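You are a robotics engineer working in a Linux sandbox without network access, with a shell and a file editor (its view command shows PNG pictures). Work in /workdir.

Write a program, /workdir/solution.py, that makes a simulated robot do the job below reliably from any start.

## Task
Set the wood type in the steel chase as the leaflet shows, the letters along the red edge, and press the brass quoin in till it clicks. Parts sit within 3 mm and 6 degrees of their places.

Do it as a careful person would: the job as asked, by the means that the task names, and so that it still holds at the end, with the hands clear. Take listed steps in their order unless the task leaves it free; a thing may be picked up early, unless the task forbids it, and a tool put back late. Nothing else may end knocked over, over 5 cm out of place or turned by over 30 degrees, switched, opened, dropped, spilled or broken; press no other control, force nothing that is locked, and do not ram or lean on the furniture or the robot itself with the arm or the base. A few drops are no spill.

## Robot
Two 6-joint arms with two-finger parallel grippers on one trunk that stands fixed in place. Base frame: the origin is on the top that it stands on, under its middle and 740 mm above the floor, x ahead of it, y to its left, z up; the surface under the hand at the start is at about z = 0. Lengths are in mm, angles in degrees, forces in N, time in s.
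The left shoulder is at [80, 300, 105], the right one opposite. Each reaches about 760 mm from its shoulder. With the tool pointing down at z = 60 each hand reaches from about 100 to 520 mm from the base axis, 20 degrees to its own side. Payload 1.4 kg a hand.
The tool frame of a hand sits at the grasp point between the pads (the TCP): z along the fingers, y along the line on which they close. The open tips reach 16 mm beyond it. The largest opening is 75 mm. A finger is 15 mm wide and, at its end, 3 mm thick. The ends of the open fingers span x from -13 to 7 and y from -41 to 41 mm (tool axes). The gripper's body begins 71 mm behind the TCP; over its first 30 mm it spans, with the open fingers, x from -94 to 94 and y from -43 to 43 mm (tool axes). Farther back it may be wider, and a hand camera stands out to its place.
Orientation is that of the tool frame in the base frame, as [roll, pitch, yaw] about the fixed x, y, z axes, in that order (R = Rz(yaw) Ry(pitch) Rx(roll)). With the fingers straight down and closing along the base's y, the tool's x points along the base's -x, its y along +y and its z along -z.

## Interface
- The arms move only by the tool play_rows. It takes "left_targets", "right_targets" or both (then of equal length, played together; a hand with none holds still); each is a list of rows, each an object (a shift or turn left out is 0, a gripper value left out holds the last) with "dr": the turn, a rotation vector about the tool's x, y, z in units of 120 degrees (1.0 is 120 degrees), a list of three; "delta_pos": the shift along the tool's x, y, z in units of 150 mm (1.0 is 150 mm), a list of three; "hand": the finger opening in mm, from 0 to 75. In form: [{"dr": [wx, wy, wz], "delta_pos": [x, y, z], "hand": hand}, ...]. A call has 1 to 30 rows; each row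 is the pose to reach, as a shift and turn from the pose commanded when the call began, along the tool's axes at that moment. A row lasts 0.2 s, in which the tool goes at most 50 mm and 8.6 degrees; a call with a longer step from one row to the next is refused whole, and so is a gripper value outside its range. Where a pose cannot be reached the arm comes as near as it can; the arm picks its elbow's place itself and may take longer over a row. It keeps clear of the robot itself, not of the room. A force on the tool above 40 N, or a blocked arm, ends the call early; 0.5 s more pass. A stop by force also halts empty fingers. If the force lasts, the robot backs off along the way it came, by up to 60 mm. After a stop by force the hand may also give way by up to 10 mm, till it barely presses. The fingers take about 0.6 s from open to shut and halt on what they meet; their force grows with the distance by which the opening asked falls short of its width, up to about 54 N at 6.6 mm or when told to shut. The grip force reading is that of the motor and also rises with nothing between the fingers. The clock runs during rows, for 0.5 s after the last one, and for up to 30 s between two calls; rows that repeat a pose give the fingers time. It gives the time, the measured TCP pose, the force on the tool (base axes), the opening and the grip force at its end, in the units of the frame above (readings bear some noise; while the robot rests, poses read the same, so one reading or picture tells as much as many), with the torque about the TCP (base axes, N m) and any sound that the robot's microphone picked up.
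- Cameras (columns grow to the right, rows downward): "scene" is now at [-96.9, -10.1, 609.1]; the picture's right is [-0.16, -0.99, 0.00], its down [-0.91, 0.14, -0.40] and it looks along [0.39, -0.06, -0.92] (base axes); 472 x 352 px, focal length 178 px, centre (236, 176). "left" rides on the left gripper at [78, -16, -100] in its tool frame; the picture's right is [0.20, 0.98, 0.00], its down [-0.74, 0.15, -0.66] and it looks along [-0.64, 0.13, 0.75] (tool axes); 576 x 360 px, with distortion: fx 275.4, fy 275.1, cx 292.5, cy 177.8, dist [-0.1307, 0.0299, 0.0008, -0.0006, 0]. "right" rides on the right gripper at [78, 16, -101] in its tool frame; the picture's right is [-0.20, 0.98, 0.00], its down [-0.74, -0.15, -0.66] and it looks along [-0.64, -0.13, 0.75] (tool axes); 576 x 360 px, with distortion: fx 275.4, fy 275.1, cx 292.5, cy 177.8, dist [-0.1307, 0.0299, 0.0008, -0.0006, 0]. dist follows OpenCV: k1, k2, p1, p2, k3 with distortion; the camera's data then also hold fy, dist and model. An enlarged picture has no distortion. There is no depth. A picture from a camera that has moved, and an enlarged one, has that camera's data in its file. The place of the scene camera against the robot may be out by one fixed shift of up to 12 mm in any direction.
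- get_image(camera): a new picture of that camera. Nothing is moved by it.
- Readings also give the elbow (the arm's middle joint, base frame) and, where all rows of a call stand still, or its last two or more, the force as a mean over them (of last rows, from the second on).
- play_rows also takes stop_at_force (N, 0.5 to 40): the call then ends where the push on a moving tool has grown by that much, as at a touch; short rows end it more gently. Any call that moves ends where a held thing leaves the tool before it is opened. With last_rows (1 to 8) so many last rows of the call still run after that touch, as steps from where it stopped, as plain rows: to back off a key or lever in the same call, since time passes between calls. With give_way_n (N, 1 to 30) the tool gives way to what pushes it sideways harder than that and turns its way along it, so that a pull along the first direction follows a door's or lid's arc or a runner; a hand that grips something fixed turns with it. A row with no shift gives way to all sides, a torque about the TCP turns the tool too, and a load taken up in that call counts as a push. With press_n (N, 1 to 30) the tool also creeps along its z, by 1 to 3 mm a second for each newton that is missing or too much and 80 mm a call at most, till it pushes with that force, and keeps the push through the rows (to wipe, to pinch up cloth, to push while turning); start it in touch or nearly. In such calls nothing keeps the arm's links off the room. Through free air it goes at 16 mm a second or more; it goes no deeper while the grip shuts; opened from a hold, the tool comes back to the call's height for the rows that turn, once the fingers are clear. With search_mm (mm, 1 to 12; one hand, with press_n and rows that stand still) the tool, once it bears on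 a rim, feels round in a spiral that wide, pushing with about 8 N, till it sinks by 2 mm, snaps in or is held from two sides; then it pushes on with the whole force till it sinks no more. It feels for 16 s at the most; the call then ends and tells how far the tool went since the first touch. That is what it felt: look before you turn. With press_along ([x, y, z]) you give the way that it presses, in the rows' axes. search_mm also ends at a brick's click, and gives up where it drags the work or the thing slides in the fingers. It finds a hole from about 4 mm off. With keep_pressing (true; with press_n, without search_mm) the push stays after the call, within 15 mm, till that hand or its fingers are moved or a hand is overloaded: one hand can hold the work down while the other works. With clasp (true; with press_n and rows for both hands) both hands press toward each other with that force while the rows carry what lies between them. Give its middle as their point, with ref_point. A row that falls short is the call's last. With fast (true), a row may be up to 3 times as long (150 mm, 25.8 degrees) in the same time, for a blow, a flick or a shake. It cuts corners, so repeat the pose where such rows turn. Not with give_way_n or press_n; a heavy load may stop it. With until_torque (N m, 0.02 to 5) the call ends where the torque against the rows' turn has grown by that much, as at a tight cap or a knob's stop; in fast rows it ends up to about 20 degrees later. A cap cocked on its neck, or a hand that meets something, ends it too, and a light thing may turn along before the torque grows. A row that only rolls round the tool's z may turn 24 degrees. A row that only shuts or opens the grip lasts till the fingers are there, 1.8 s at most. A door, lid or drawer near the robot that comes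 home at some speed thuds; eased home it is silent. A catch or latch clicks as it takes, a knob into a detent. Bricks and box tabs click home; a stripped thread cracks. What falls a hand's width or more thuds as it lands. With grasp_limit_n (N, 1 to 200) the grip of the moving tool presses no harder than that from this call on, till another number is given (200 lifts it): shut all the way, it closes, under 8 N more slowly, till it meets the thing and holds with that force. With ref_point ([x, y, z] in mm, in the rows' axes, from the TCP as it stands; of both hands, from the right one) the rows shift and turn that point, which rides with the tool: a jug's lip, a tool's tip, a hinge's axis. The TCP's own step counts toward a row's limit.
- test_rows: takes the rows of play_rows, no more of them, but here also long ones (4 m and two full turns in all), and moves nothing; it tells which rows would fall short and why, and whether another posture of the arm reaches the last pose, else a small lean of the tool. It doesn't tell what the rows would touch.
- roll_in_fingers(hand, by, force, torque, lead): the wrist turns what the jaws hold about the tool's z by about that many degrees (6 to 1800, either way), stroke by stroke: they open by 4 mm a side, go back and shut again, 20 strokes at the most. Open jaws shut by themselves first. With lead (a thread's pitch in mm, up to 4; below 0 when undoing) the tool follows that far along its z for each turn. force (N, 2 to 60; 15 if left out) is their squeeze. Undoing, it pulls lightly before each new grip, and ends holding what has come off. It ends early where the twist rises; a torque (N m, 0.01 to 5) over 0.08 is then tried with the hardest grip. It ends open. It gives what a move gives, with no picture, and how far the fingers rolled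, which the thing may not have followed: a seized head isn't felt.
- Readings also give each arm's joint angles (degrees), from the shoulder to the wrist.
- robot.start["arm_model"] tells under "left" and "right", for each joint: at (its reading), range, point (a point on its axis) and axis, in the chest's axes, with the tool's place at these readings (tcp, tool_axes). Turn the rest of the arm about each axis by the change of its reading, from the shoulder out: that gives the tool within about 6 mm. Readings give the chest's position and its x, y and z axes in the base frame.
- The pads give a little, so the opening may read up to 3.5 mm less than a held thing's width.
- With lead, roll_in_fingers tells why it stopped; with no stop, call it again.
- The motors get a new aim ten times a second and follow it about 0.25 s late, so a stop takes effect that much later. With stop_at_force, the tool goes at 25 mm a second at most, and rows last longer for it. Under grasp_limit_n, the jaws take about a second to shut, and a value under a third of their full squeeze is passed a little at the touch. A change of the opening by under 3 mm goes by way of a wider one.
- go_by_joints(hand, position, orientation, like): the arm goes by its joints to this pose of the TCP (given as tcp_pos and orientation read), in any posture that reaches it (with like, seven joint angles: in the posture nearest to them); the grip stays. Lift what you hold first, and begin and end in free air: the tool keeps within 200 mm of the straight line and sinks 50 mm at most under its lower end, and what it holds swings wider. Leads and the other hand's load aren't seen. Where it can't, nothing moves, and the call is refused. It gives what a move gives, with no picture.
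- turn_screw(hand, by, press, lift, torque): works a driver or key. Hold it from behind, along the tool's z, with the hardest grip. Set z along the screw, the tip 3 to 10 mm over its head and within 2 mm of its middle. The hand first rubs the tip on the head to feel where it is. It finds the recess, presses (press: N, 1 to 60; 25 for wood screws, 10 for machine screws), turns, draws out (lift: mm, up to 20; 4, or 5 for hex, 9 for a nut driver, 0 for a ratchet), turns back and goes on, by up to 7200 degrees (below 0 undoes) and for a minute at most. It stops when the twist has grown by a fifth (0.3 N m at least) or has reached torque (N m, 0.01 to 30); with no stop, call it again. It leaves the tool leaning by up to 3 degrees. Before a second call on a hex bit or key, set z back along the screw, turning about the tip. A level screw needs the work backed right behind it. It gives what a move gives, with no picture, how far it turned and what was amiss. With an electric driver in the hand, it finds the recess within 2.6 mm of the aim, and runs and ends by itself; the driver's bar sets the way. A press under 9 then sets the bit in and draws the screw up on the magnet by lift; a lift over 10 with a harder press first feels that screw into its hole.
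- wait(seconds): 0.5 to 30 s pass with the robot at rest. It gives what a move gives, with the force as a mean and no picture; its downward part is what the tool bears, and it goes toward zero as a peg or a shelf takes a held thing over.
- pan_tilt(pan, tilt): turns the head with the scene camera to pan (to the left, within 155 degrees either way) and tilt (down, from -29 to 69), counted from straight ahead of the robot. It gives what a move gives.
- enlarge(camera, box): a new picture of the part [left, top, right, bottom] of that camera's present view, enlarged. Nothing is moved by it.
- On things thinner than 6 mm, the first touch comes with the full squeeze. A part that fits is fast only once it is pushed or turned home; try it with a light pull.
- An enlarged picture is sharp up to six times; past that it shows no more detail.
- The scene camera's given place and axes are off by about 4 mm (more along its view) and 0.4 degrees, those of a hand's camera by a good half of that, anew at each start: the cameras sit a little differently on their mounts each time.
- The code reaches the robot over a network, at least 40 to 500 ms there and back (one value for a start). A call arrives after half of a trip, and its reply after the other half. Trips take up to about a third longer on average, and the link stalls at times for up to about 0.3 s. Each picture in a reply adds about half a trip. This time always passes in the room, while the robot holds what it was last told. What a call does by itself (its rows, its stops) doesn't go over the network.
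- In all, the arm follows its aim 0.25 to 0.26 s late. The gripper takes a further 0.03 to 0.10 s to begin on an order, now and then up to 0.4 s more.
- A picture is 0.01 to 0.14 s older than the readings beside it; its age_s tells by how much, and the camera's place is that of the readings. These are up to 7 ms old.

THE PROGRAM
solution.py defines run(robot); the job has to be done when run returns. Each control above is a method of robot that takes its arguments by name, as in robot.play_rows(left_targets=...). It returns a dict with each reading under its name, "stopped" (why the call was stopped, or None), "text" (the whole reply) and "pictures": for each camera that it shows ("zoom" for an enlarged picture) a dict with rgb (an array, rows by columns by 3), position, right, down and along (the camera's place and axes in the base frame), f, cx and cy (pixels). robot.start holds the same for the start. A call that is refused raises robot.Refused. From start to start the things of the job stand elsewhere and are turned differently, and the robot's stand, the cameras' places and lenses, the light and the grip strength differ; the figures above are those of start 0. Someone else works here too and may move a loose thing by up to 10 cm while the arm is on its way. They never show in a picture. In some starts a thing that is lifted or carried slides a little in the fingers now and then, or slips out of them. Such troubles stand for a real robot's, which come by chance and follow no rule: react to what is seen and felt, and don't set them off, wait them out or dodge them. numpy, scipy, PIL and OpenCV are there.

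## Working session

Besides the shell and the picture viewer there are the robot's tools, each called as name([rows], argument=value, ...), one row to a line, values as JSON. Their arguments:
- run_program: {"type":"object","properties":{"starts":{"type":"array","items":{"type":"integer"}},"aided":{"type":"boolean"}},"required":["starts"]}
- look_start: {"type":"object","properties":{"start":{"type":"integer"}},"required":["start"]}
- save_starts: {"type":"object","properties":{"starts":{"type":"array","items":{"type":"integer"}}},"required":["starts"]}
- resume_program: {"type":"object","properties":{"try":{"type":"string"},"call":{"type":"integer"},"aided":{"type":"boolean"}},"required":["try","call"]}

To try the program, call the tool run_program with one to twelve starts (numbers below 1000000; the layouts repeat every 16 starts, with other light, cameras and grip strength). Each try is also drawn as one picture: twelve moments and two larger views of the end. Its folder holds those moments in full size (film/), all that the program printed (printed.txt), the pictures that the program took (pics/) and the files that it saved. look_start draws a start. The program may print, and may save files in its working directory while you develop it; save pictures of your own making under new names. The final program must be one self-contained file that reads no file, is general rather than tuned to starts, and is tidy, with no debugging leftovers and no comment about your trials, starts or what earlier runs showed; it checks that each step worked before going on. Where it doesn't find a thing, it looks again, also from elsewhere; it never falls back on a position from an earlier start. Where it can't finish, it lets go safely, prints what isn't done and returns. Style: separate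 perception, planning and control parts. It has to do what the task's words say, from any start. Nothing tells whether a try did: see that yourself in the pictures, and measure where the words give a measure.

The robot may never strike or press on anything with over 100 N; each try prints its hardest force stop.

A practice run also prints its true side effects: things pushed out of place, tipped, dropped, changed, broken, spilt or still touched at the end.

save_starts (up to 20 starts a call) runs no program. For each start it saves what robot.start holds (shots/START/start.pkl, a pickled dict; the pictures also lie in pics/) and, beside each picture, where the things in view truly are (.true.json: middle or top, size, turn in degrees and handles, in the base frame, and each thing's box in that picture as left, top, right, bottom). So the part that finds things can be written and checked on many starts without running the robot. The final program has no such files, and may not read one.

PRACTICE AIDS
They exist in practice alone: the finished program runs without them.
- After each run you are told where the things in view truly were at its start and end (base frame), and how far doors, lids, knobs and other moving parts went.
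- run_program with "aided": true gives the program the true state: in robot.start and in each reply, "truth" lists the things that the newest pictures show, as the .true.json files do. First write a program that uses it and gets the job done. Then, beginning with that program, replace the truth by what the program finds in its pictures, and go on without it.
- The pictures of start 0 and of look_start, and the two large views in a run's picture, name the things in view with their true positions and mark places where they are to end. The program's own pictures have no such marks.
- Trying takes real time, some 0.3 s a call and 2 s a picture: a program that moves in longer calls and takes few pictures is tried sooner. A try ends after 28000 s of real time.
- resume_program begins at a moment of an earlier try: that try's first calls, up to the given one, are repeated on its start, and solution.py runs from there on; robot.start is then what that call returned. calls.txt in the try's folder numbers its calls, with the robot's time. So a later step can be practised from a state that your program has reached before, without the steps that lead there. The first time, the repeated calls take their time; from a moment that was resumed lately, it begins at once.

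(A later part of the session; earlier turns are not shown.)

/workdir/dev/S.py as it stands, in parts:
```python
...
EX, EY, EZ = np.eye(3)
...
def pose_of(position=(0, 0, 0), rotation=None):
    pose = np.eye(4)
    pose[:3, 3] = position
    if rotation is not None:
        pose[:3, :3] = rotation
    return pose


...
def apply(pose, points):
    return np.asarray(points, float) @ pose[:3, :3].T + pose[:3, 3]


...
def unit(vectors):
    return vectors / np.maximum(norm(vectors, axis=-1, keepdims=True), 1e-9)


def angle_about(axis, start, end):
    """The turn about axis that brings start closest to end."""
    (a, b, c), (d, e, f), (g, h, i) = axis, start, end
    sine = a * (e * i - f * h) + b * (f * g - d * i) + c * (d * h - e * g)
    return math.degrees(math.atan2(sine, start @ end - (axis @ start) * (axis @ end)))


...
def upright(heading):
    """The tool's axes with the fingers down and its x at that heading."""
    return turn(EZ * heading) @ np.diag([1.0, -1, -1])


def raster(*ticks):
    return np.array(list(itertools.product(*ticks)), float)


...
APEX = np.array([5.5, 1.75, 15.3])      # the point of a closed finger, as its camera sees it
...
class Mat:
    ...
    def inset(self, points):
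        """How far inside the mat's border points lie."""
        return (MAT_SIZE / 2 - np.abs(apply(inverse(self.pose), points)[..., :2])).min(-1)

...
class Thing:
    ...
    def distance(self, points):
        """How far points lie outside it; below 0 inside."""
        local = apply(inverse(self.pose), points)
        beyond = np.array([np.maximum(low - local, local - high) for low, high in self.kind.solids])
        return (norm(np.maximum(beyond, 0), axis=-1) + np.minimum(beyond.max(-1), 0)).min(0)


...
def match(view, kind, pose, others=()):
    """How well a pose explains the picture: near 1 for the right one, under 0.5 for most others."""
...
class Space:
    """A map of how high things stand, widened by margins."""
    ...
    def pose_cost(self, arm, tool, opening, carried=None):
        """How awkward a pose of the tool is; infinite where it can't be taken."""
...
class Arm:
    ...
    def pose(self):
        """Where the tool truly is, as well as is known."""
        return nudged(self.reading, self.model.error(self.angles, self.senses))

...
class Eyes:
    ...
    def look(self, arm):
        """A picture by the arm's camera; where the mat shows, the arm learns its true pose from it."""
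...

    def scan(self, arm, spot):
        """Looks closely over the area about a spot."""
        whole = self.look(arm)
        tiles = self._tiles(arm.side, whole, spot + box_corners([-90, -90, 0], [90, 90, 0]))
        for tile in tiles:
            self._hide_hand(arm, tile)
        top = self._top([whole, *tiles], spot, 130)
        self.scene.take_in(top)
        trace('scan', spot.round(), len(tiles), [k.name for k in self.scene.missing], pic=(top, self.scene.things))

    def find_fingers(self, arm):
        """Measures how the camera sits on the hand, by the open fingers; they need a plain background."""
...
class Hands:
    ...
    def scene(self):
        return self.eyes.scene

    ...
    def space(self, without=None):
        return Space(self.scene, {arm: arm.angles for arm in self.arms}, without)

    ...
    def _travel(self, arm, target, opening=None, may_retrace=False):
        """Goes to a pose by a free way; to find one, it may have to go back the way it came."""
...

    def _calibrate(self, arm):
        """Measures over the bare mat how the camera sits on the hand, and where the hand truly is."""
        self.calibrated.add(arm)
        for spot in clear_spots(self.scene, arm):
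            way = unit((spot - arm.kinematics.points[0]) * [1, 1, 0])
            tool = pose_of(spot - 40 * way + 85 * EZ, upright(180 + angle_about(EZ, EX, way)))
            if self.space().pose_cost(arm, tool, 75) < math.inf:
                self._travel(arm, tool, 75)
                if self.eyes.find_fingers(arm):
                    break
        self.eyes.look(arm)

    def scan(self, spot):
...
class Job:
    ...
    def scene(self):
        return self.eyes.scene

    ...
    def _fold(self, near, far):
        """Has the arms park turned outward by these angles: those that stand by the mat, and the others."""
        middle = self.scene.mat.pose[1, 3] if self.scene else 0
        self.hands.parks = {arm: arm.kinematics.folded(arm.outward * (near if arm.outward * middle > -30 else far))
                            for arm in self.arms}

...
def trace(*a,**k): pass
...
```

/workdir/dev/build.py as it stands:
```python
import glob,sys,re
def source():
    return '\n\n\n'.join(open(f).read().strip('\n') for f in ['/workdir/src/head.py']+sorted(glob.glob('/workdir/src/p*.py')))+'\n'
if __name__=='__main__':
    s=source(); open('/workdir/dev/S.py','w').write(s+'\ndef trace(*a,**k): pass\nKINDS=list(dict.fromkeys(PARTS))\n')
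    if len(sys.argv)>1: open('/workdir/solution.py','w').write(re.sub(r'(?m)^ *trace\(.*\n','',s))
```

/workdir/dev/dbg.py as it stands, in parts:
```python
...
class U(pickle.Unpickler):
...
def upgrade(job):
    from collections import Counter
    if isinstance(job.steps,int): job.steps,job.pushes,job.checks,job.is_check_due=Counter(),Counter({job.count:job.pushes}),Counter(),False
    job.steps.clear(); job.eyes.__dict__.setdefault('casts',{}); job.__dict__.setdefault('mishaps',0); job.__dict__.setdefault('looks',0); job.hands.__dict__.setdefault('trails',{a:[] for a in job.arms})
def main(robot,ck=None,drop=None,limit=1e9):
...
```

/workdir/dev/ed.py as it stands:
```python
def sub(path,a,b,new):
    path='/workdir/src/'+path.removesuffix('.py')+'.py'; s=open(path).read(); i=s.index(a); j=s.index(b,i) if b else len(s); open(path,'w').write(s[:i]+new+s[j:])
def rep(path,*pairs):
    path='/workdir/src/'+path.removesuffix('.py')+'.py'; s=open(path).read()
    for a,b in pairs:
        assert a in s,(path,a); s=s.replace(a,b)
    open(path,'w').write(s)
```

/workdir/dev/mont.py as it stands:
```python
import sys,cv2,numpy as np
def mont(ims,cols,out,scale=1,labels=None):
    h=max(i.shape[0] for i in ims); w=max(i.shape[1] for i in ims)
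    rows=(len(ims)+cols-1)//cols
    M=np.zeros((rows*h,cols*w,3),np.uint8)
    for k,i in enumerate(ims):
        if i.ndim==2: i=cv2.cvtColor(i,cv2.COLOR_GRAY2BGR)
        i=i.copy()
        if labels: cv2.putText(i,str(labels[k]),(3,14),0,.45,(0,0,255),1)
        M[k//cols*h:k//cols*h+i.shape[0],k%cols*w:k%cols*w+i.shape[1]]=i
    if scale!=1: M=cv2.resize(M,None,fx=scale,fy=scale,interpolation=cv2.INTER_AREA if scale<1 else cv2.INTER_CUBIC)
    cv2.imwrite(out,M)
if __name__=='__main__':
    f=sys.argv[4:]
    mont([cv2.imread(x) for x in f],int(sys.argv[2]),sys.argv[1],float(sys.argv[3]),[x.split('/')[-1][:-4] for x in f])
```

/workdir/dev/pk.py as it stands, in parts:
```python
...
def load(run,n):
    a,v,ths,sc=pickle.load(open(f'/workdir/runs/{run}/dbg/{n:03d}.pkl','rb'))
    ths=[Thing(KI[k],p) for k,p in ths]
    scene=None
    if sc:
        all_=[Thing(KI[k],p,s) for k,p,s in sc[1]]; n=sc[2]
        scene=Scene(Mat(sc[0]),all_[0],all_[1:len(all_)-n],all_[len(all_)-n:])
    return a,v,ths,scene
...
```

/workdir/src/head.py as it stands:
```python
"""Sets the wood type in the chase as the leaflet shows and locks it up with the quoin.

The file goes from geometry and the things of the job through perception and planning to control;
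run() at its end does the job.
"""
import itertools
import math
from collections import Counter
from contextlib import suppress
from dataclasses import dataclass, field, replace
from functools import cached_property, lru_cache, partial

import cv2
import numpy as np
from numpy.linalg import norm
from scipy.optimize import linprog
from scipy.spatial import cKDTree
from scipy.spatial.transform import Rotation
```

```bash
cd /workdir && for r in 031_start73 041_start92 043_start109 021_start44 023_start57 046_start121 039_start66 039_start91; do echo $r $(ls runs/$r/pics 2>/dev/null | wc -l) $(grep -E "\] fingers " runs/$r/trace.txt | grep None | cut -d' ' -f1 | tr '\n' ' '); done; sed -n 1,75p src/p6_plans.py; sed -n 345,388p src/p6_plans.py; df -h /workdir | tail -1
```

```text
031_start73 534 [60] [64] [68] [72] [76]
041_start92 502 [255] [259] [263] [267]
043_start109 360 [26] [30] [34]
021_start44 488 [117] [120]
023_start57 178 [60] [64]
046_start121 648 [60] [64]
039_start66 390 [117] [121]
039_start91 348 [204] [208]
# ======================================================================================
# Planning: where the arms may go, and how each part gets to its place
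# ======================================================================================

CARRY = 46          # height of a carried part's underside over the table
HOVER = 45          # how far back from a grasp the hand stops to look
STEEPEST = 38       # the most that the hand leans near the table
SET_TIPS = 12       # height of the fingertips on a part that is to be set: they clear the chase


@dataclass
class Grasp:
    """A hold on a part: the tool's pose in the part's frame, and the width between the fingers."""
    arm: "Arm"
    pose: np.ndarray
    width: float
    opening: float = 0.0    # of the fingers on their way in and out
    cost: float = 0.0
    is_plain: bool = True   # one of the few that every search tries
    skew: float = 0.0       # by which the closing fingers turn the part, where the hand has no room square to it

    @property
    def first_opening(self):
        return min(self.opening + 0.45 * abs(self.skew), 75)

    def tool_at(self, pose):
        """The tool's pose as it takes a part that lies at this pose."""
        tool = pose @ self.pose
        if not self.skew:
            return tool
        pinch = pose_of(apply(tool, [-4, 0, TIP - 4]))
        return pinch @ pose_of(rotation=turn(EZ * self.skew)) @ inverse(pinch) @ tool


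@dataclass
class Move:
    """A grasp, and where the part is put down for another one; None where it goes into the chase."""
    grasp: Grasp
    rest: np.ndarray
    cost: float


@lru_cache
def hand_points(opening):
    """Points all over the fingers, the hand's body and its camera."""
    points = [raster(np.linspace(-100, -4, 9), np.linspace(-44, 44, 9), [-67, -96, -125]),
              raster(np.linspace(10, 88, 7), np.linspace(-22, 22, 3), [-92, -112])]
    levels, backs, thicks = np.array(FINGER[::-1]).T
    for z in np.r_[np.arange(TIP, -20, -4), -28, -37, -46, -60]:
        back, thick = np.interp(z, levels, backs), np.interp(z, levels, thicks)
        xs = np.linspace(back, FINGER_FRONT, round((FINGER_FRONT - back) / 6) + 1)
        points.append(raster(xs, np.outer([1, -1], [opening / 2, opening / 2 + thick]).ravel(), [z]))
    return np.vstack(points)


def lean_of(tool):
    return math.degrees(math.acos(np.clip(-tool[2, 2], -1, 1)))


def backed(tool, distance):
    return shifted(tool, -distance * tool[:3, 2])


def steepest(part):
    """The most that a hand at this part leans."""
    return 64 if part.is_on_end else STEEPEST


def hover_over(tool):
    if lean_of(tool) > STEEPEST + 10:
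        return backed(tool, HOVER + 10)
    return shifted(backed(tool, HOVER / 2), EZ * HOVER / 2)


class Space:
            move = self.relay([grasp], relays, 60 if relays == 1 else 0)
            if move.cost < math.inf:
                return move
        return None


def blockers(scene, postures, part, slot, barred):
    """The loose parts in the way of the hand that would take this one, were they not there."""
    move = Planner(replace(scene, loose=[part]), postures, part, slot, barred).next_move()
    if not move:
        return []
    hand = apply(move.grasp.tool_at(part.pose), hand_points(round(move.grasp.first_opening)))
    gaps = {other: other.distance(hand).min() for other in scene.loose if other is not part}
    return sorted((other for other in gaps if gaps[other] < 30), key=gaps.get)


def clear_spots(scene, arm):
    """Bare places on the mat in easy reach of an arm, the best first."""
    cells = apply(scene.mat.pose, raster(range(-100, 101, 20), range(-340, 341, 20), [0]))
    free = np.min([scene.mat.inset(cells)] + [thing.distance(cells) for thing in scene.things], 0)
    reach = norm((cells - arm.kinematics.points[0])[:, :2], axis=1)
    merit = np.minimum(free, 90) - 0.2 * np.abs(reach - 320) - 0.1 * norm(cells - scene.mat.pose[:3, 3], axis=1)
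    return cells[np.argsort(-merit)][:72:12]


def side_views(space, arms, chase, slot):
    """How awkward it is for each arm to look at a slot's row from the robot's side, and the tool's pose for that."""
    spot = apply(chase.pose, [0, slot.pose[1, 3], WALL])
    for arm, heading, lean in itertools.product(arms, (0, -15, 15), (15, 5)):
        rotation = chase.pose[:3, :3] @ upright(heading - 90) @ turn(-EY * lean)
        tool = pose_of(spot - rotation @ (arm.mount[:3, 3] + [-90, 0, 215]), rotation)
        yield space.pose_cost(arm, tool, 75) + abs(heading) / 15 + (lean < 10), arm, tool


def viewpoints(space, arms, spot):
    """Arms and tool poses from which a hand's camera looks down on a spot, the handiest first."""
    found = []
    for arm, heading, lean in itertools.product(arms, range(0, 360, 45), (-20, 0, 20)):
        rotation = upright(heading) @ turn(EY * lean)
        tool = pose_of(spot - rotation @ (arm.mount[:3, 3] + [-85, 0, 225]), rotation)
        found.append((space.pose_cost(arm, tool, 75), arm, tool))
    return [(arm, tool) for cost, arm, tool in sorted(found, key=lambda each: each[0]) if cost < math.inf]


/dev/vda        252G   20G   62G  24% /
```

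```bash
cd /workdir/dev && cat > fz.py <<'EOF'
import sys,cv2,glob,re
from mont import mont
ims=[]
for r in '031_start73 041_start92 043_start109 021_start44 046_start121 039_start91'.split():
    zs=sorted((int(f.split('/')[-1].split('_')[0]),f) for f in glob.glob(f'/workdir/runs/{r}/pics/*_zoom.png'))
    for l in open(f'/workdir/runs/{r}/trace.txt'):
        m=re.match(r'\[(\d+)\] fingers \w+ None',l)
        if m:
            n=int(m.group(1)); k,f=min(zs,key=lambda z:abs(z[0]-n)); im=cv2.resize(cv2.imread(f),(384,240)); cv2.putText(im,f'{r} {k}',(5,15),0,.5,(255,255,255),1); ims.append(im)
mont(ims,5,'/workdir/pics/a.png',1)
EOF
python3 fz.py; sed -n 75,170p ../src/p6_plans.py
```

```text
class Space:
    """A map of how high things stand, widened by margins."""

    LOW, SHAPE, CELL = np.array([-300, -900]), (600, 900), 2.0
    MARGINS = (2, 6, 12)

    def __init__(self, scene, postures, without=None):
        """postures are the joint angles at which each arm stands while the other one moves."""
        self.idle = {arm: other.kinematics.balls(angles) for arm in postures
                     for other, angles in postures.items() if other is not arm}
        self.effort = 0     # poses looked at
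        heights = np.zeros(self.SHAPE, np.float32)
        solids = [scene.mat.corners, *STAND]
        for thing in scene.around(without):
            berth = np.array([0, 10, 10]) * thing.is_on_end
            solids += [apply(thing.pose, box_corners(low - berth, high + berth)) for low, high in thing.kind.solids]
        for points in sorted(solids, key=lambda points: points[:, 2].max()):
            cells = np.round(16 * (points[:, 1::-1] - self.LOW[::-1]) / self.CELL).astype(np.int32)
            cv2.fillConvexPoly(heights, cv2.convexHull(cells), points[:, 2].max(), shift=4)
        x = self.LOW[0] + self.CELL * np.arange(self.SHAPE[0])
        heights = np.maximum(heights, np.float32((x - scene.leaflet_foot) * LEAFLET_SLOPE)[:, None])
        self.maps = [cv2.dilate(heights, cv2.getStructuringElement(cv2.MORPH_ELLIPSE, (margin + 1,) * 2)) + min(margin, 7)
                     for margin in self.MARGINS]

    def _cells(self, points):
        cells = np.clip(np.round((points[:, :2] - self.LOW) / self.CELL), 0, np.subtract(self.SHAPE, 1))
        return tuple(cells.astype(int).T)

    def heights(self, points):
        return self.maps[0][self._cells(points)]

    def margin(self, points):
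        """The widest of the margins that all these points keep; 0 for none."""
        cells = self._cells(points)
        return max((margin for margin, heights in zip(self.MARGINS, self.maps) if (points[:, 2] > heights[cells]).all()), default=0)

    def has_room(self, kind, rest):
        """Whether a part can be put down on the mat at this pose."""
        return self.margin(apply(rest, kind.edges.points) + 8 * EZ) >= 6

    def pose_cost(self, arm, tool, opening, carried=None):
        """How awkward a pose of the tool is; infinite where it can't be taken."""
        self.effort += 1
        if arm.kinematics.room(arm.kinematics.solve(tool)) < -8:
            return math.inf
        hand = hand_points(round(opening))
        if carried is not None:
            hand = np.vstack([hand, carried])
        margin = self.margin(apply(tool, hand))
        if not margin:
            return math.inf
        angles = arm.solve(tool)
        room = arm.kinematics.room(angles)
        if room < 3:
            return math.inf
        to_base = arm.kinematics.base_gap(angles, apply(arm.kinematics.forward(angles), hand_points(75)))
        balls = arm.kinematics.balls(angles)
        links = apply(tool @ inverse(arm.kinematics.forward(angles)), balls[balls[:, 4] > 0, :3])
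        skin = (links[:, None] + BALL * balls[balls[:, 4] > 0, 3, None, None]).reshape(-1, 3)
        others = self.idle[arm]
        to_other = (norm(balls[:, None, :3] - others[:, :3], axis=2) - balls[:, None, 3] - others[:, 3]).min()
        if to_base < 1 or to_other < 10 or not self.margin(skin):
            return math.inf
        reach = norm(tool[:2, 3] - arm.kinematics.points[0, :2])
        return (3 / margin + 6 / room + 20 / (to_base + 3) + (lean_of(tool) / 40) ** 2 + (max(reach - 400, 0) / 110) ** 2)

    def routes(self, arm, target, opening, carried=None):
        """Joint angles along each free way to a pose: straight, over the top, or drawn in to the base."""
        start, end = arm.angles, arm.angles_for(target)
        ends = arm.pose, target
        base = arm.kinematics.points[0]

        def drawn_in(tool, height):
            heading = unit((tool[:3, 3] - base) * [1, 1, 0])
            upright = turn_onto(tool[:3, 2], -EZ) @ tool[:3, :3]
            return pose_of(base * [1, 1, 0] + 270 * heading + height * EZ, upright)

        detours = [[], *([shifted(tool, EZ * rise) for tool in ends] for rise in (25, 60)),
                   [drawn_in(ends[0], 110)], [drawn_in(ends[1], 110)], [drawn_in(tool, 110) for tool in ends],
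                   [shifted(ends[0], EZ * 40), *(drawn_in(tool, 150) for tool in ends), shifted(ends[1], EZ * 40)]]
        for limit in (2.5, math.inf):
            for detour in detours:
                stops = [start, *map(arm.solve, detour), end]
                if any(arm.kinematics.room(angles) < 1 for angles in stops[1:-1]):
                    continue
                path = [angles for a, b in zip(stops, stops[1:]) for angles in arm.kinematics.sweep(a, b)]
                costs = [self.pose_cost(arm, arm.pose_at(angles), opening if row > 2 else max(opening, arm.opening), carried)
                         for row, angles in enumerate(path)]
                if max(costs[1:], default=0) < min(limit + max(costs[0], costs[-1]), math.inf):
                    yield path


def tool_axes(closing, approach):
    return np.array([np.cross(closing, approach), closing, approach]).T
```

View /workdir/pics/a.png

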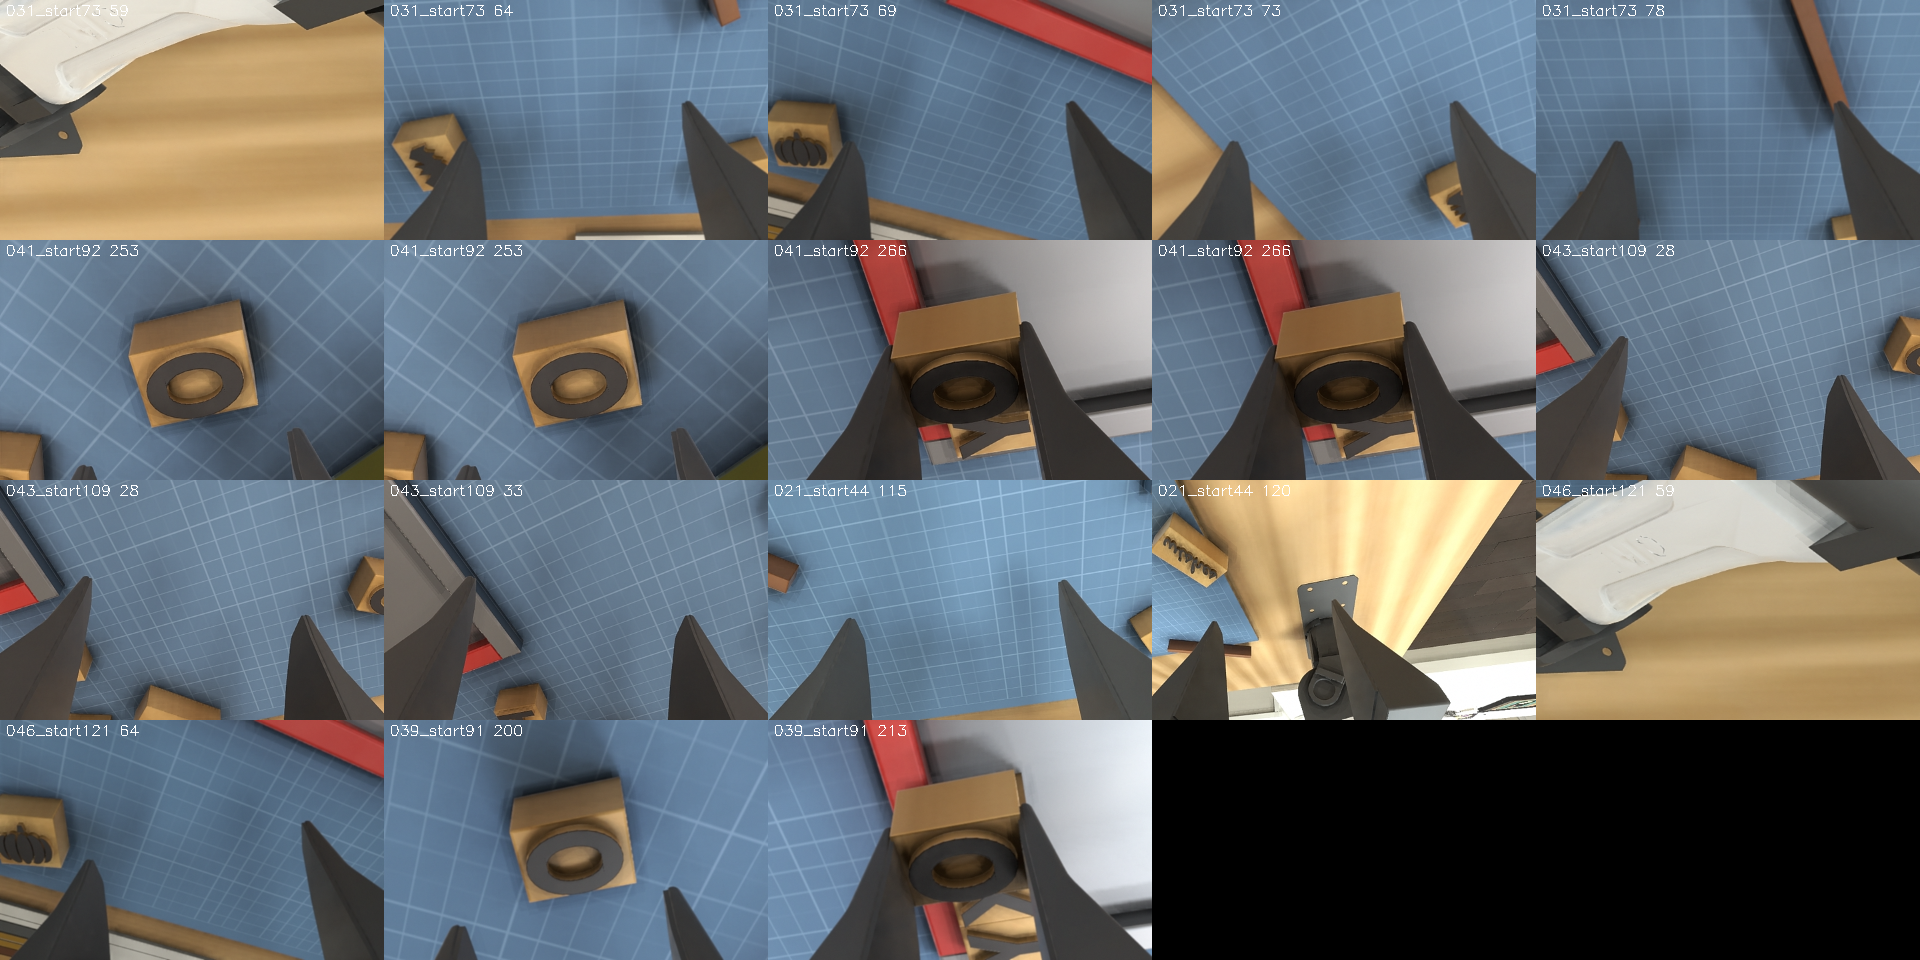

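```bash
cd /workdir && cat dev/ed.py; grep -n "def distance" -A10 src/p1_things.py; grep -n "def inset" -A8 src/*.py; grep -n "def upright" -A5 src/p*.py; grep -n "def raster" -A4 src/p0_geometry.py; grep -n "^def apply" -A4 src/p0_geometry.py; grep -n "calibrated\|clear_spots" src/*.py
```

```text
def sub(path,a,b,new):
    path='/workdir/src/'+path.removesuffix('.py')+'.py'; s=open(path).read(); i=s.index(a); j=s.index(b,i) if b else len(s); open(path,'w').write(s[:i]+new+s[j:])
def rep(path,*pairs):
    path='/workdir/src/'+path.removesuffix('.py')+'.py'; s=open(path).read()
    for a,b in pairs:
        assert a in s,(path,a); s=s.replace(a,b)
    open(path,'w').write(s)
src/p2_view.py:271:    def inset(self, points):
src/p2_view.py-272-        """How far inside the mat's border points lie."""
src/p2_view.py-273-        return (MAT_SIZE / 2 - np.abs(apply(inverse(self.pose), points)[..., :2])).min(-1)
src/p2_view.py-274-
src/p2_view.py-275-    @property
src/p2_view.py-276-    def corners(self):
src/p2_view.py-277-        return apply(self.pose, box_corners([*-MAT_SIZE / 2, 0], [*MAT_SIZE / 2, 0]))
src/p2_view.py-278-
src/p2_view.py-279-    def borders_near(self, point, reach):
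src/p0_geometry.py:79:def upright(heading):
src/p0_geometry.py-80-    """The tool's axes with the fingers down and its x at that heading."""
src/p0_geometry.py-81-    return turn(EZ * heading) @ np.diag([1.0, -1, -1])
src/p0_geometry.py-82-
src/p0_geometry.py-83-
src/p0_geometry.py-84-def raster(*ticks):
84:def raster(*ticks):
85-    return np.array(list(itertools.product(*ticks)), float)
86-
87-
88-def box_corners(low, high):
31:def apply(pose, points):
32-    return np.asarray(points, float) @ pose[:3, :3].T + pose[:3, 3]
33-
34-
35-def shifted(pose, shift):
src/p6_plans.py:361:def clear_spots(scene, arm):
src/p9_hands.py:16:        self.calibrated = set()
src/p9_hands.py:67:        if arm not in self.calibrated:
src/p9_hands.py:72:        self.calibrated.add(arm)
src/p9_hands.py:73:        for spot in clear_spots(self.scene, arm):
src/pa_job.py:113:        if arm not in self.hands.calibrated:
```

```bash
cd /workdir && grep -n "def distance" -A10 src/*.py; sed -n 1,109p src/p4_scene.py | grep -n "unseen\|def things" 
```

```text
src/p3_things.py:41:    def distance(self, points):
src/p3_things.py-42-        """How far points lie outside it; below 0 inside."""
src/p3_things.py-43-        local = apply(inverse(self.pose), points)
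src/p3_things.py-44-        beyond = np.array([np.maximum(low - local, local - high) for low, high in self.kind.solids])
src/p3_things.py-45-        return (norm(np.maximum(beyond, 0), axis=-1) + np.minimum(beyond.max(-1), 0)).min(0)
src/p3_things.py-46-
src/p3_things.py-47-
src/p3_things.py-48-@dataclass
src/p3_things.py-49-class Ground:
src/p3_things.py-50-    """What parts rest on: the table, the mat, and level things on it."""
src/p3_things.py-51-    mat: Mat
10:    def things(self):
22:    def unseen(self):
79:        self.unseen = self.unseen[~top.shows(top.project(self.unseen))]
```

```bash
cd /workdir/dev && cat > /tmp/e.py <<'EOF'
import sys; sys.path.insert(0,'/workdir/dev')
from ed import *
sub('p6_plans','def clear_spots','def side_views','''def finger_view(space, scene, arm, tried):
    """A pose of the tool, away from those tried, in which its camera sees the open fingers against the bare mat."""
    eye, height = arm.mount[:3, 3], 85
    rays = raster([APEX[0]], (-50, -28, 28, 50), (10, 32)) - eye
    backdrop = np.vstack([eye + rays * (height - level - eye[2]) / rays[:, 2:] for level in (0, 20)])
    tools = []
    for spot in apply(scene.mat.pose, raster(range(-140, 61, 20), range(-340, 341, 20), [height])):
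        heading = 180 + angle_about(EZ, EX, unit((spot - arm.kinematics.points[0]) * [1, 1, 0]))
        tools += [pose_of(spot, upright(heading + aside)) for aside in (0, -30, 30)]
    behind, spots = np.array([apply(tool, backdrop) for tool in tools]), np.array(tools)[:, :2, 3]
    free = np.min([scene.mat.inset(behind)] + [thing.distance(behind) for thing in scene.things], (0, 2))
    reach = norm(spots - arm.kinematics.points[0, :2], axis=1)
    merit = np.minimum(free, 40) - 0.1 * np.abs(reach - 290) - 0.05 * norm(spots - scene.mat.pose[:2, 3], axis=1)
    fresh = (tools[index] for index in np.argsort(-merit) if all(norm(spots[index] - old[:2, 3]) > 50 for old in tried))
    return next((tool for tool in fresh if space.pose_cost(arm, tool, 75) < 4), None)


''')
sub('p9_hands','    def _calibrate','    def scan','''    def _calibrate(self, arm):
        """Measures over the bare mat how the camera sits on the hand, and where the hand truly is."""
        tried = self.finger_views[arm]
        while len(tried) < 10 and (tool := finger_view(self.space(), self.scene, arm, tried)) is not None:
            tried.append(tool)
            self._travel(arm, tool, 75)
            if self.eyes.find_fingers(arm):
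                break
        self.calibrated.add(arm)
        self.eyes.look(arm)

''')
rep('p9_hands',("""        self.calibrated = set()
""","""        self.calibrated = set()
        self.finger_views = {arm: [] for arm in arms}       # the poses that each has tried for that
"""))
EOF
python3 /tmp/e.py && python3 build.py && sed -i "s/job.hands.__dict__.setdefault('trails'/job.hands.__dict__.setdefault('finger_views',{a:[] for a in job.arms}); job.hands.__dict__.setdefault('trails'/" dbg.py && cat > fv.py <<'EOF'
import glob,time,os,sys,numpy as np, dbg, S as M
from S import *
np.set_printoptions(suppress=True,linewidth=200,precision=0)
for r in sorted(glob.glob('/workdir/runs/0[345]*/ck')):
    fs=sorted(glob.glob(r+'/*.pkl'),key=lambda f:int(os.path.basename(f)[:-4]))
    if not fs or int(os.path.basename(fs[0])[:-4])>120: continue
    try: job=dbg.U(open(fs[0],'rb')).load()
    except Exception as e: print(r,e); continue
    if not job.scene: continue
    job._fold(25,0); out=[]
    for arm in job.arms:
        t=time.process_time(); sp=Space(job.scene,job.hands.parks); tried=[]; res=[]
        for k in range(3):
            tool=finger_view(sp,job.scene,arm,tried)
            if tool is None: res.append('NONE'); break
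            tried.append(tool)
            eye=arm.mount[:3,3]; rays=raster([APEX[0]], (-50, -28, 28, 50), (10, 32)) - eye
            b=apply(tool,np.vstack([eye + rays * (85 - level - eye[2]) / rays[:, 2:] for level in (0, 20)]))
            res.append('%d(c%.1f)'%(np.min([job.scene.mat.inset(b)]+[t_.distance(b) for t_ in job.scene.things]),sp.pose_cost(arm,tool,75)))
        out.append(f"{arm.side} {' '.join(res)} @{tried[0][:2,3] if tried else ''} t{(time.process_time()-t)/3:.1f}")
    print(r.split('/')[-2],round(job.scene.mat.pose[1,3]),*out)
EOF
timeout 500 python3 fv.py | tail -45
```

```text
039_start89 -46 left 29(c0.7) 28(c0.7) 22(c0.7) @[307. 214.] t0.0 right 40(c0.7) 31(c0.7) 41(c0.8) @[ 307. -266.] t0.0
039_start90 -202 left 41(c0.7) 40(c1.0) 27(c1.6) @[277.  38.] t0.0 right 46(c0.7) 45(c0.7) 56(c0.7) @[277. -82.] t0.0
039_start91 -111 left 38(c0.8) 22(c0.7) 29(c2.0) @[213. 129.] t0.0 right 30(c0.7) 36(c0.7) 25(c0.7) @[ 353. -131.] t0.0
041_start92 -97 left 29(c0.7) 23(c0.7) 11(c0.7) @[328. 223.] t0.0 right 45(c0.7) 38(c0.7) 31(c0.7) @[ 368. -297.] t0.0
041_start93 -10 left 24(c0.7) 24(c0.7) 21(c0.7) @[339. 170.] t0.0 right 42(c0.7) 48(c0.7) 47(c0.7) @[ 339. -170.] t0.0
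041_start94 -212 left 39(c1.2) 29(c0.8) 28(c0.8) @[282. -32.] t0.0 right 49(c0.7) 40(c0.7) 44(c0.7) @[ 342. -352.] t0.0
041_start95 -2 left 32(c0.8) 36(c1.1) 26(c0.9) @[259. 218.] t0.0 right 41(c0.7) 55(c0.7) 41(c0.8) @[ 339. -162.] t0.0
041_start96 -105 left 44(c0.7) 45(c0.7) 30(c0.7) @[276.  95.] t0.0 right 41(c0.9) 31(c0.7) 36(c0.7) @[356. -65.] t0.0
041_start97 -201 left 43(c0.7) 60(c0.7) 41(c0.8) @[234.  59.] t0.0 right 39(c0.7) 42(c0.7) 47(c0.9) @[274. -81.] t0.0
042_start100 100 left 41(c1.0) 41(c0.8) 30(c1.4) @[285. -20.] t0.0 right 43(c0.7) 38(c0.8) 36(c0.7) @[285. -80.] t0.0
042_start101 -12 left 43(c0.7) 42(c0.7) 22(c0.8) @[339. 228.] t0.0 right 46(c0.8) 35(c0.7) 41(c0.7) @[ 359. -132.] t0.0
042_start102 -105 left 60(c0.7) 65(c0.7) 40(c0.8) @[284. 115.] t0.0 right 41(c1.0) 45(c1.1) 39(c1.3) @[364. -65.] t0.0
042_start103 200 left 44(c0.7) 45(c0.7) 43(c0.7) @[277.  60.] t0.0 right 52(c0.7) 52(c0.7) 40(c0.9) @[257. -60.] t0.0
042_start98 -5 left 31(c0.7) 27(c0.7) 25(c0.7) @[263. 175.] t0.0 right 51(c0.7) 45(c0.7) 37(c0.9) @[ 323. -185.] t0.0
042_start99 3 left 35(c0.7) 27(c0.7) 28(c0.7) @[292. 183.] t0.0 right 27(c0.7) 33(c1.1) 40(c1.1) @[ 312. -157.] t0.0
043_start104 193 left 45(c0.7) 41(c0.7) 42(c0.8) @[297. 373.] t0.0 right 51(c0.7) 56(c0.7) 42(c0.9) @[257. -47.] t0.0
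043_start105 -56 left 28(c0.7) 22(c0.7) 27(c0.7) @[317. 204.] t0.0 right 43(c0.7) 41(c0.8) 25(c0.7) @[ 317. -276.] t0.0
043_start106 -211 left 42(c0.8) 47(c1.3) 24(c0.8) @[269.  29.] t0.0 right 46(c0.7) 47(c0.7) 58(c0.7) @[269. -91.] t0.0
043_start107 -100 left 42(c0.8) 23(c0.7) 26(c0.7) @[219. 140.] t0.0 right 37(c0.7) 28(c0.8) 41(c0.9) @[ 359. -380.] t0.0
043_start108 -112 left 27(c0.7) 23(c0.7) 9(c0.7) @[342. 208.] t0.0 right 44(c0.7) 38(c0.7) 31(c0.7) @[ 378. -312.] t0.0
043_start109 -10 left 25(c0.7) 25(c0.7) 20(c0.7) @[334. 170.] t0.0 right 42(c0.7) 48(c0.7) 47(c0.7) @[ 338. -170.] t0.0
044_start110 -215 left 56(c1.5) 27(c0.8) 26(c0.7) @[293. -35.] t0.0 right 40(c0.7) 49(c0.7) 47(c0.7) @[293. -95.] t0.0
044_start111 -9 left 29(c0.8) 33(c1.0) 17(c0.7) @[260. 211.] t0.0 right 42(c0.7) 53(c0.7) 43(c0.8) @[ 340. -169.] t0.0
044_start112 -99 left 43(c0.7) 43(c0.7) 38(c0.7) @[265. 101.] t0.0 right 41(c1.0) 35(c0.7) 31(c0.7) @[365. -59.] t0.0
044_start113 -205 left 42(c0.7) 61(c0.7) 41(c0.8) @[229.  55.] t0.0 right 40(c0.7) 42(c0.7) 48(c0.9) @[269. -85.] t0.0
044_start114 -9 left 34(c0.7) 25(c0.7) 25(c0.7) @[258. 171.] t0.0 right 51(c0.7) 44(c0.7) 37(c0.8) @[ 321. -189.] t0.0
044_start115 -10 left 33(c0.7) 32(c0.7) 26(c0.7) @[296. 170.] t0.0 right 35(c1.0) 26(c0.7) 38(c1.0) @[376. -70.] t0.0
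046_start116 95 left 36(c0.8) 38(c0.8) 43(c2.3) @[268.  -5.] t0.0 right 46(c0.7) 38(c0.7) 38(c0.7) @[268. -85.] t0.0
046_start117 0 left 47(c0.7) 39(c0.7) 24(c0.8) @[346. 240.] t0.0 right 41(c0.8) 39(c0.7) 40(c0.8) @[ 366. -140.] t0.0
046_start118 -100 left 44(c0.7) 67(c0.7) 46(c0.8) @[267. 100.] t0.0 right 39(c0.9) 44(c1.0) 41(c1.1) @[347. -60.] t0.0
046_start119 188 left 43(c0.7) 46(c0.7) 43(c0.8) @[279.  48.] t0.0 right 51(c0.7) 52(c0.7) 42(c0.8) @[259. -72.] t0.0
046_start120 192 left 45(c0.7) 40(c0.8) 41(c0.8) @[289. 372.] t0.0 right 50(c0.7) 55(c0.7) 42(c0.8) @[249. -48.] t0.0
046_start121 -55 left 28(c0.7) 23(c0.7) 27(c0.7) @[310. 205.] t0.0 right 42(c0.7) 28(c0.7) 41(c0.8) @[ 310. -275.] t0.0
051_start122 -194 left 41(c0.7) 41(c0.9) 27(c1.4) @[279.  46.] t0.0 right 43(c0.7) 47(c0.7) 54(c0.7) @[ 359. -334.] t0.0
051_start123 -106 left 38(c0.8) 22(c0.7) 29(c1.5) @[211. 134.] t0.0 right 29(c0.7) 37(c0.7) 41(c1.0) @[ 351. -126.] t0.0
051_start124 -112 left 25(c0.7) 22(c0.7) 13(c0.7) @[333. 209.] t0.0 right 43(c0.7) 36(c0.7) 30(c0.7) @[ 378. -311.] t0.0
051_start125 1 left 23(c0.7) 25(c0.7) 22(c0.7) @[335. 181.] t0.0 right 42(c0.7) 43(c0.7) 42(c0.7) @[ 315. -179.] t0.0
051_start126 -204 left 40(c1.0) 28(c0.8) 27(c0.7) @[274. -24.] t0.0 right 49(c0.7) 42(c0.7) 42(c0.7) @[ 334. -344.] t0.0
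051_start127 -16 left 33(c0.9) 19(c0.7) 24(c0.9) @[234. 224.] t0.0 right 43(c0.7) 43(c0.8) 52(c0.7) @[ 334. -176.] t0.0
054_start123 -106 left 38(c0.8) 22(c0.7) 29(c1.5) @[211. 134.] t0.0 right 29(c0.7) 37(c0.7) 41(c1.0) @[ 351. -126.] t0.0
054_start128 -98 left 45(c0.7) 45(c0.7) 38(c0.7) @[269. 102.] t0.0 right 40(c0.9) 37(c0.7) 38(c0.7) @[349. -58.] t0.0
054_start129 -209 left 44(c0.7) 47(c0.7) 53(c0.7) @[236.  71.] t0.0 right 38(c0.7) 40(c0.7) 36(c0.8) @[276. -89.] t0.0
054_start130 -9 left 32(c0.7) 26(c0.7) 25(c0.7) @[264. 171.] t0.0 right 51(c0.7) 69(c0.7) 36(c0.9) @[ 324. -189.] t0.0
054_start131 -14 left 31(c0.7) 34(c0.7) 26(c0.7) @[291. 166.] t0.0 right 35(c1.0) 26(c0.7) 39(c1.1) @[371. -74.] t0.0
054_start132 95 left 37(c0.8) 39(c0.8) 43(c2.3) @[266.  -5.] t0.0 right 45(c0.7) 38(c0.7) 36(c0.7) @[267. -85.] t0.0
```

```bash
cd /workdir && python3 dev/build.py x && python3 dev/lint.py; diff keep/solution_065.py solution.py; cp solution.py keep/solution_067.py; python3 -c "import solution"
```

```text
2819 lines; over 120: 24 over 130: 4 max 139
['    if np.trace(doubt) < 2.5 ** 2 and norm((view.eye - expected)[:2]) < 3.5:']
1815,1821c1815,1829
< def clear_spots(scene, arm):
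<     """Bare places on the mat in easy reach of an arm, the best first."""
<     cells = apply(scene.mat.pose, raster(range(-100, 101, 20), range(-340, 341, 20), [0]))
<     free = np.min([scene.mat.inset(cells)] + [thing.distance(cells) for thing in scene.things], 0)
<     reach = norm((cells - arm.kinematics.points[0])[:, :2], axis=1)
<     merit = np.minimum(free, 90) - 0.2 * np.abs(reach - 320) - 0.1 * norm(cells - scene.mat.pose[:3, 3], axis=1)
<     return cells[np.argsort(-merit)][:72:12]
---
> def finger_view(space, scene, arm, tried):
>     """A pose of the tool, away from those tried, in which its camera sees the open fingers against the bare mat."""
>     eye, height = arm.mount[:3, 3], 85
>     rays = raster([APEX[0]], (-50, -28, 28, 50), (10, 32)) - eye
>     backdrop = np.vstack([eye + rays * (height - level - eye[2]) / rays[:, 2:] for level in (0, 20)])
>     tools = []
>     for spot in apply(scene.mat.pose, raster(range(-140, 61, 20), range(-340, 341, 20), [height])):
>         heading = 180 + angle_about(EZ, EX, unit((spot - arm.kinematics.points[0]) * [1, 1, 0]))
>         tools += [pose_of(spot, upright(heading + aside)) for aside in (0, -30, 30)]
>     behind, spots = np.array([apply(tool, backdrop) for tool in tools]), np.array(tools)[:, :2, 3]
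>     free = np.min([scene.mat.inset(behind)] + [thing.distance(behind) for thing in scene.things], (0, 2))
>     reach = norm(spots - arm.kinematics.points[0, :2], axis=1)
>     merit = np.minimum(free, 40) - 0.1 * np.abs(reach - 290) - 0.05 * norm(spots - scene.mat.pose[:2, 3], axis=1)
>     fresh = (tools[index] for index in np.argsort(-merit) if all(norm(spots[index] - old[:2, 3]) > 50 for old in tried))
>     return next((tool for tool in fresh if space.pose_cost(arm, tool, 75) < 4), None)
2285a2294
>         self.finger_views = {arm: [] for arm in arms}       # the poses that each has tried for that
2340a2350,2355
>         tried = self.finger_views[arm]
>         while len(tried) < 10 and (tool := finger_view(self.space(), self.scene, arm, tried)) is not None:
>             tried.append(tool)
>             self._travel(arm, tool, 75)
>             if self.eyes.find_fingers(arm):
>                 break
2342,2348d2356
<         for spot in clear_spots(self.scene, arm):
<             way = unit((spot - arm.kinematics.points[0]) * [1, 1, 0])
<             tool = pose_of(spot - 40 * way + 85 * EZ, upright(180 + angle_about(EZ, EX, way)))
<             if self.space().pose_cost(arm, tool, 75) < math.inf:
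<                 self._travel(arm, tool, 75)
<                 if self.eyes.find_fingers(arm):
<                     break
```

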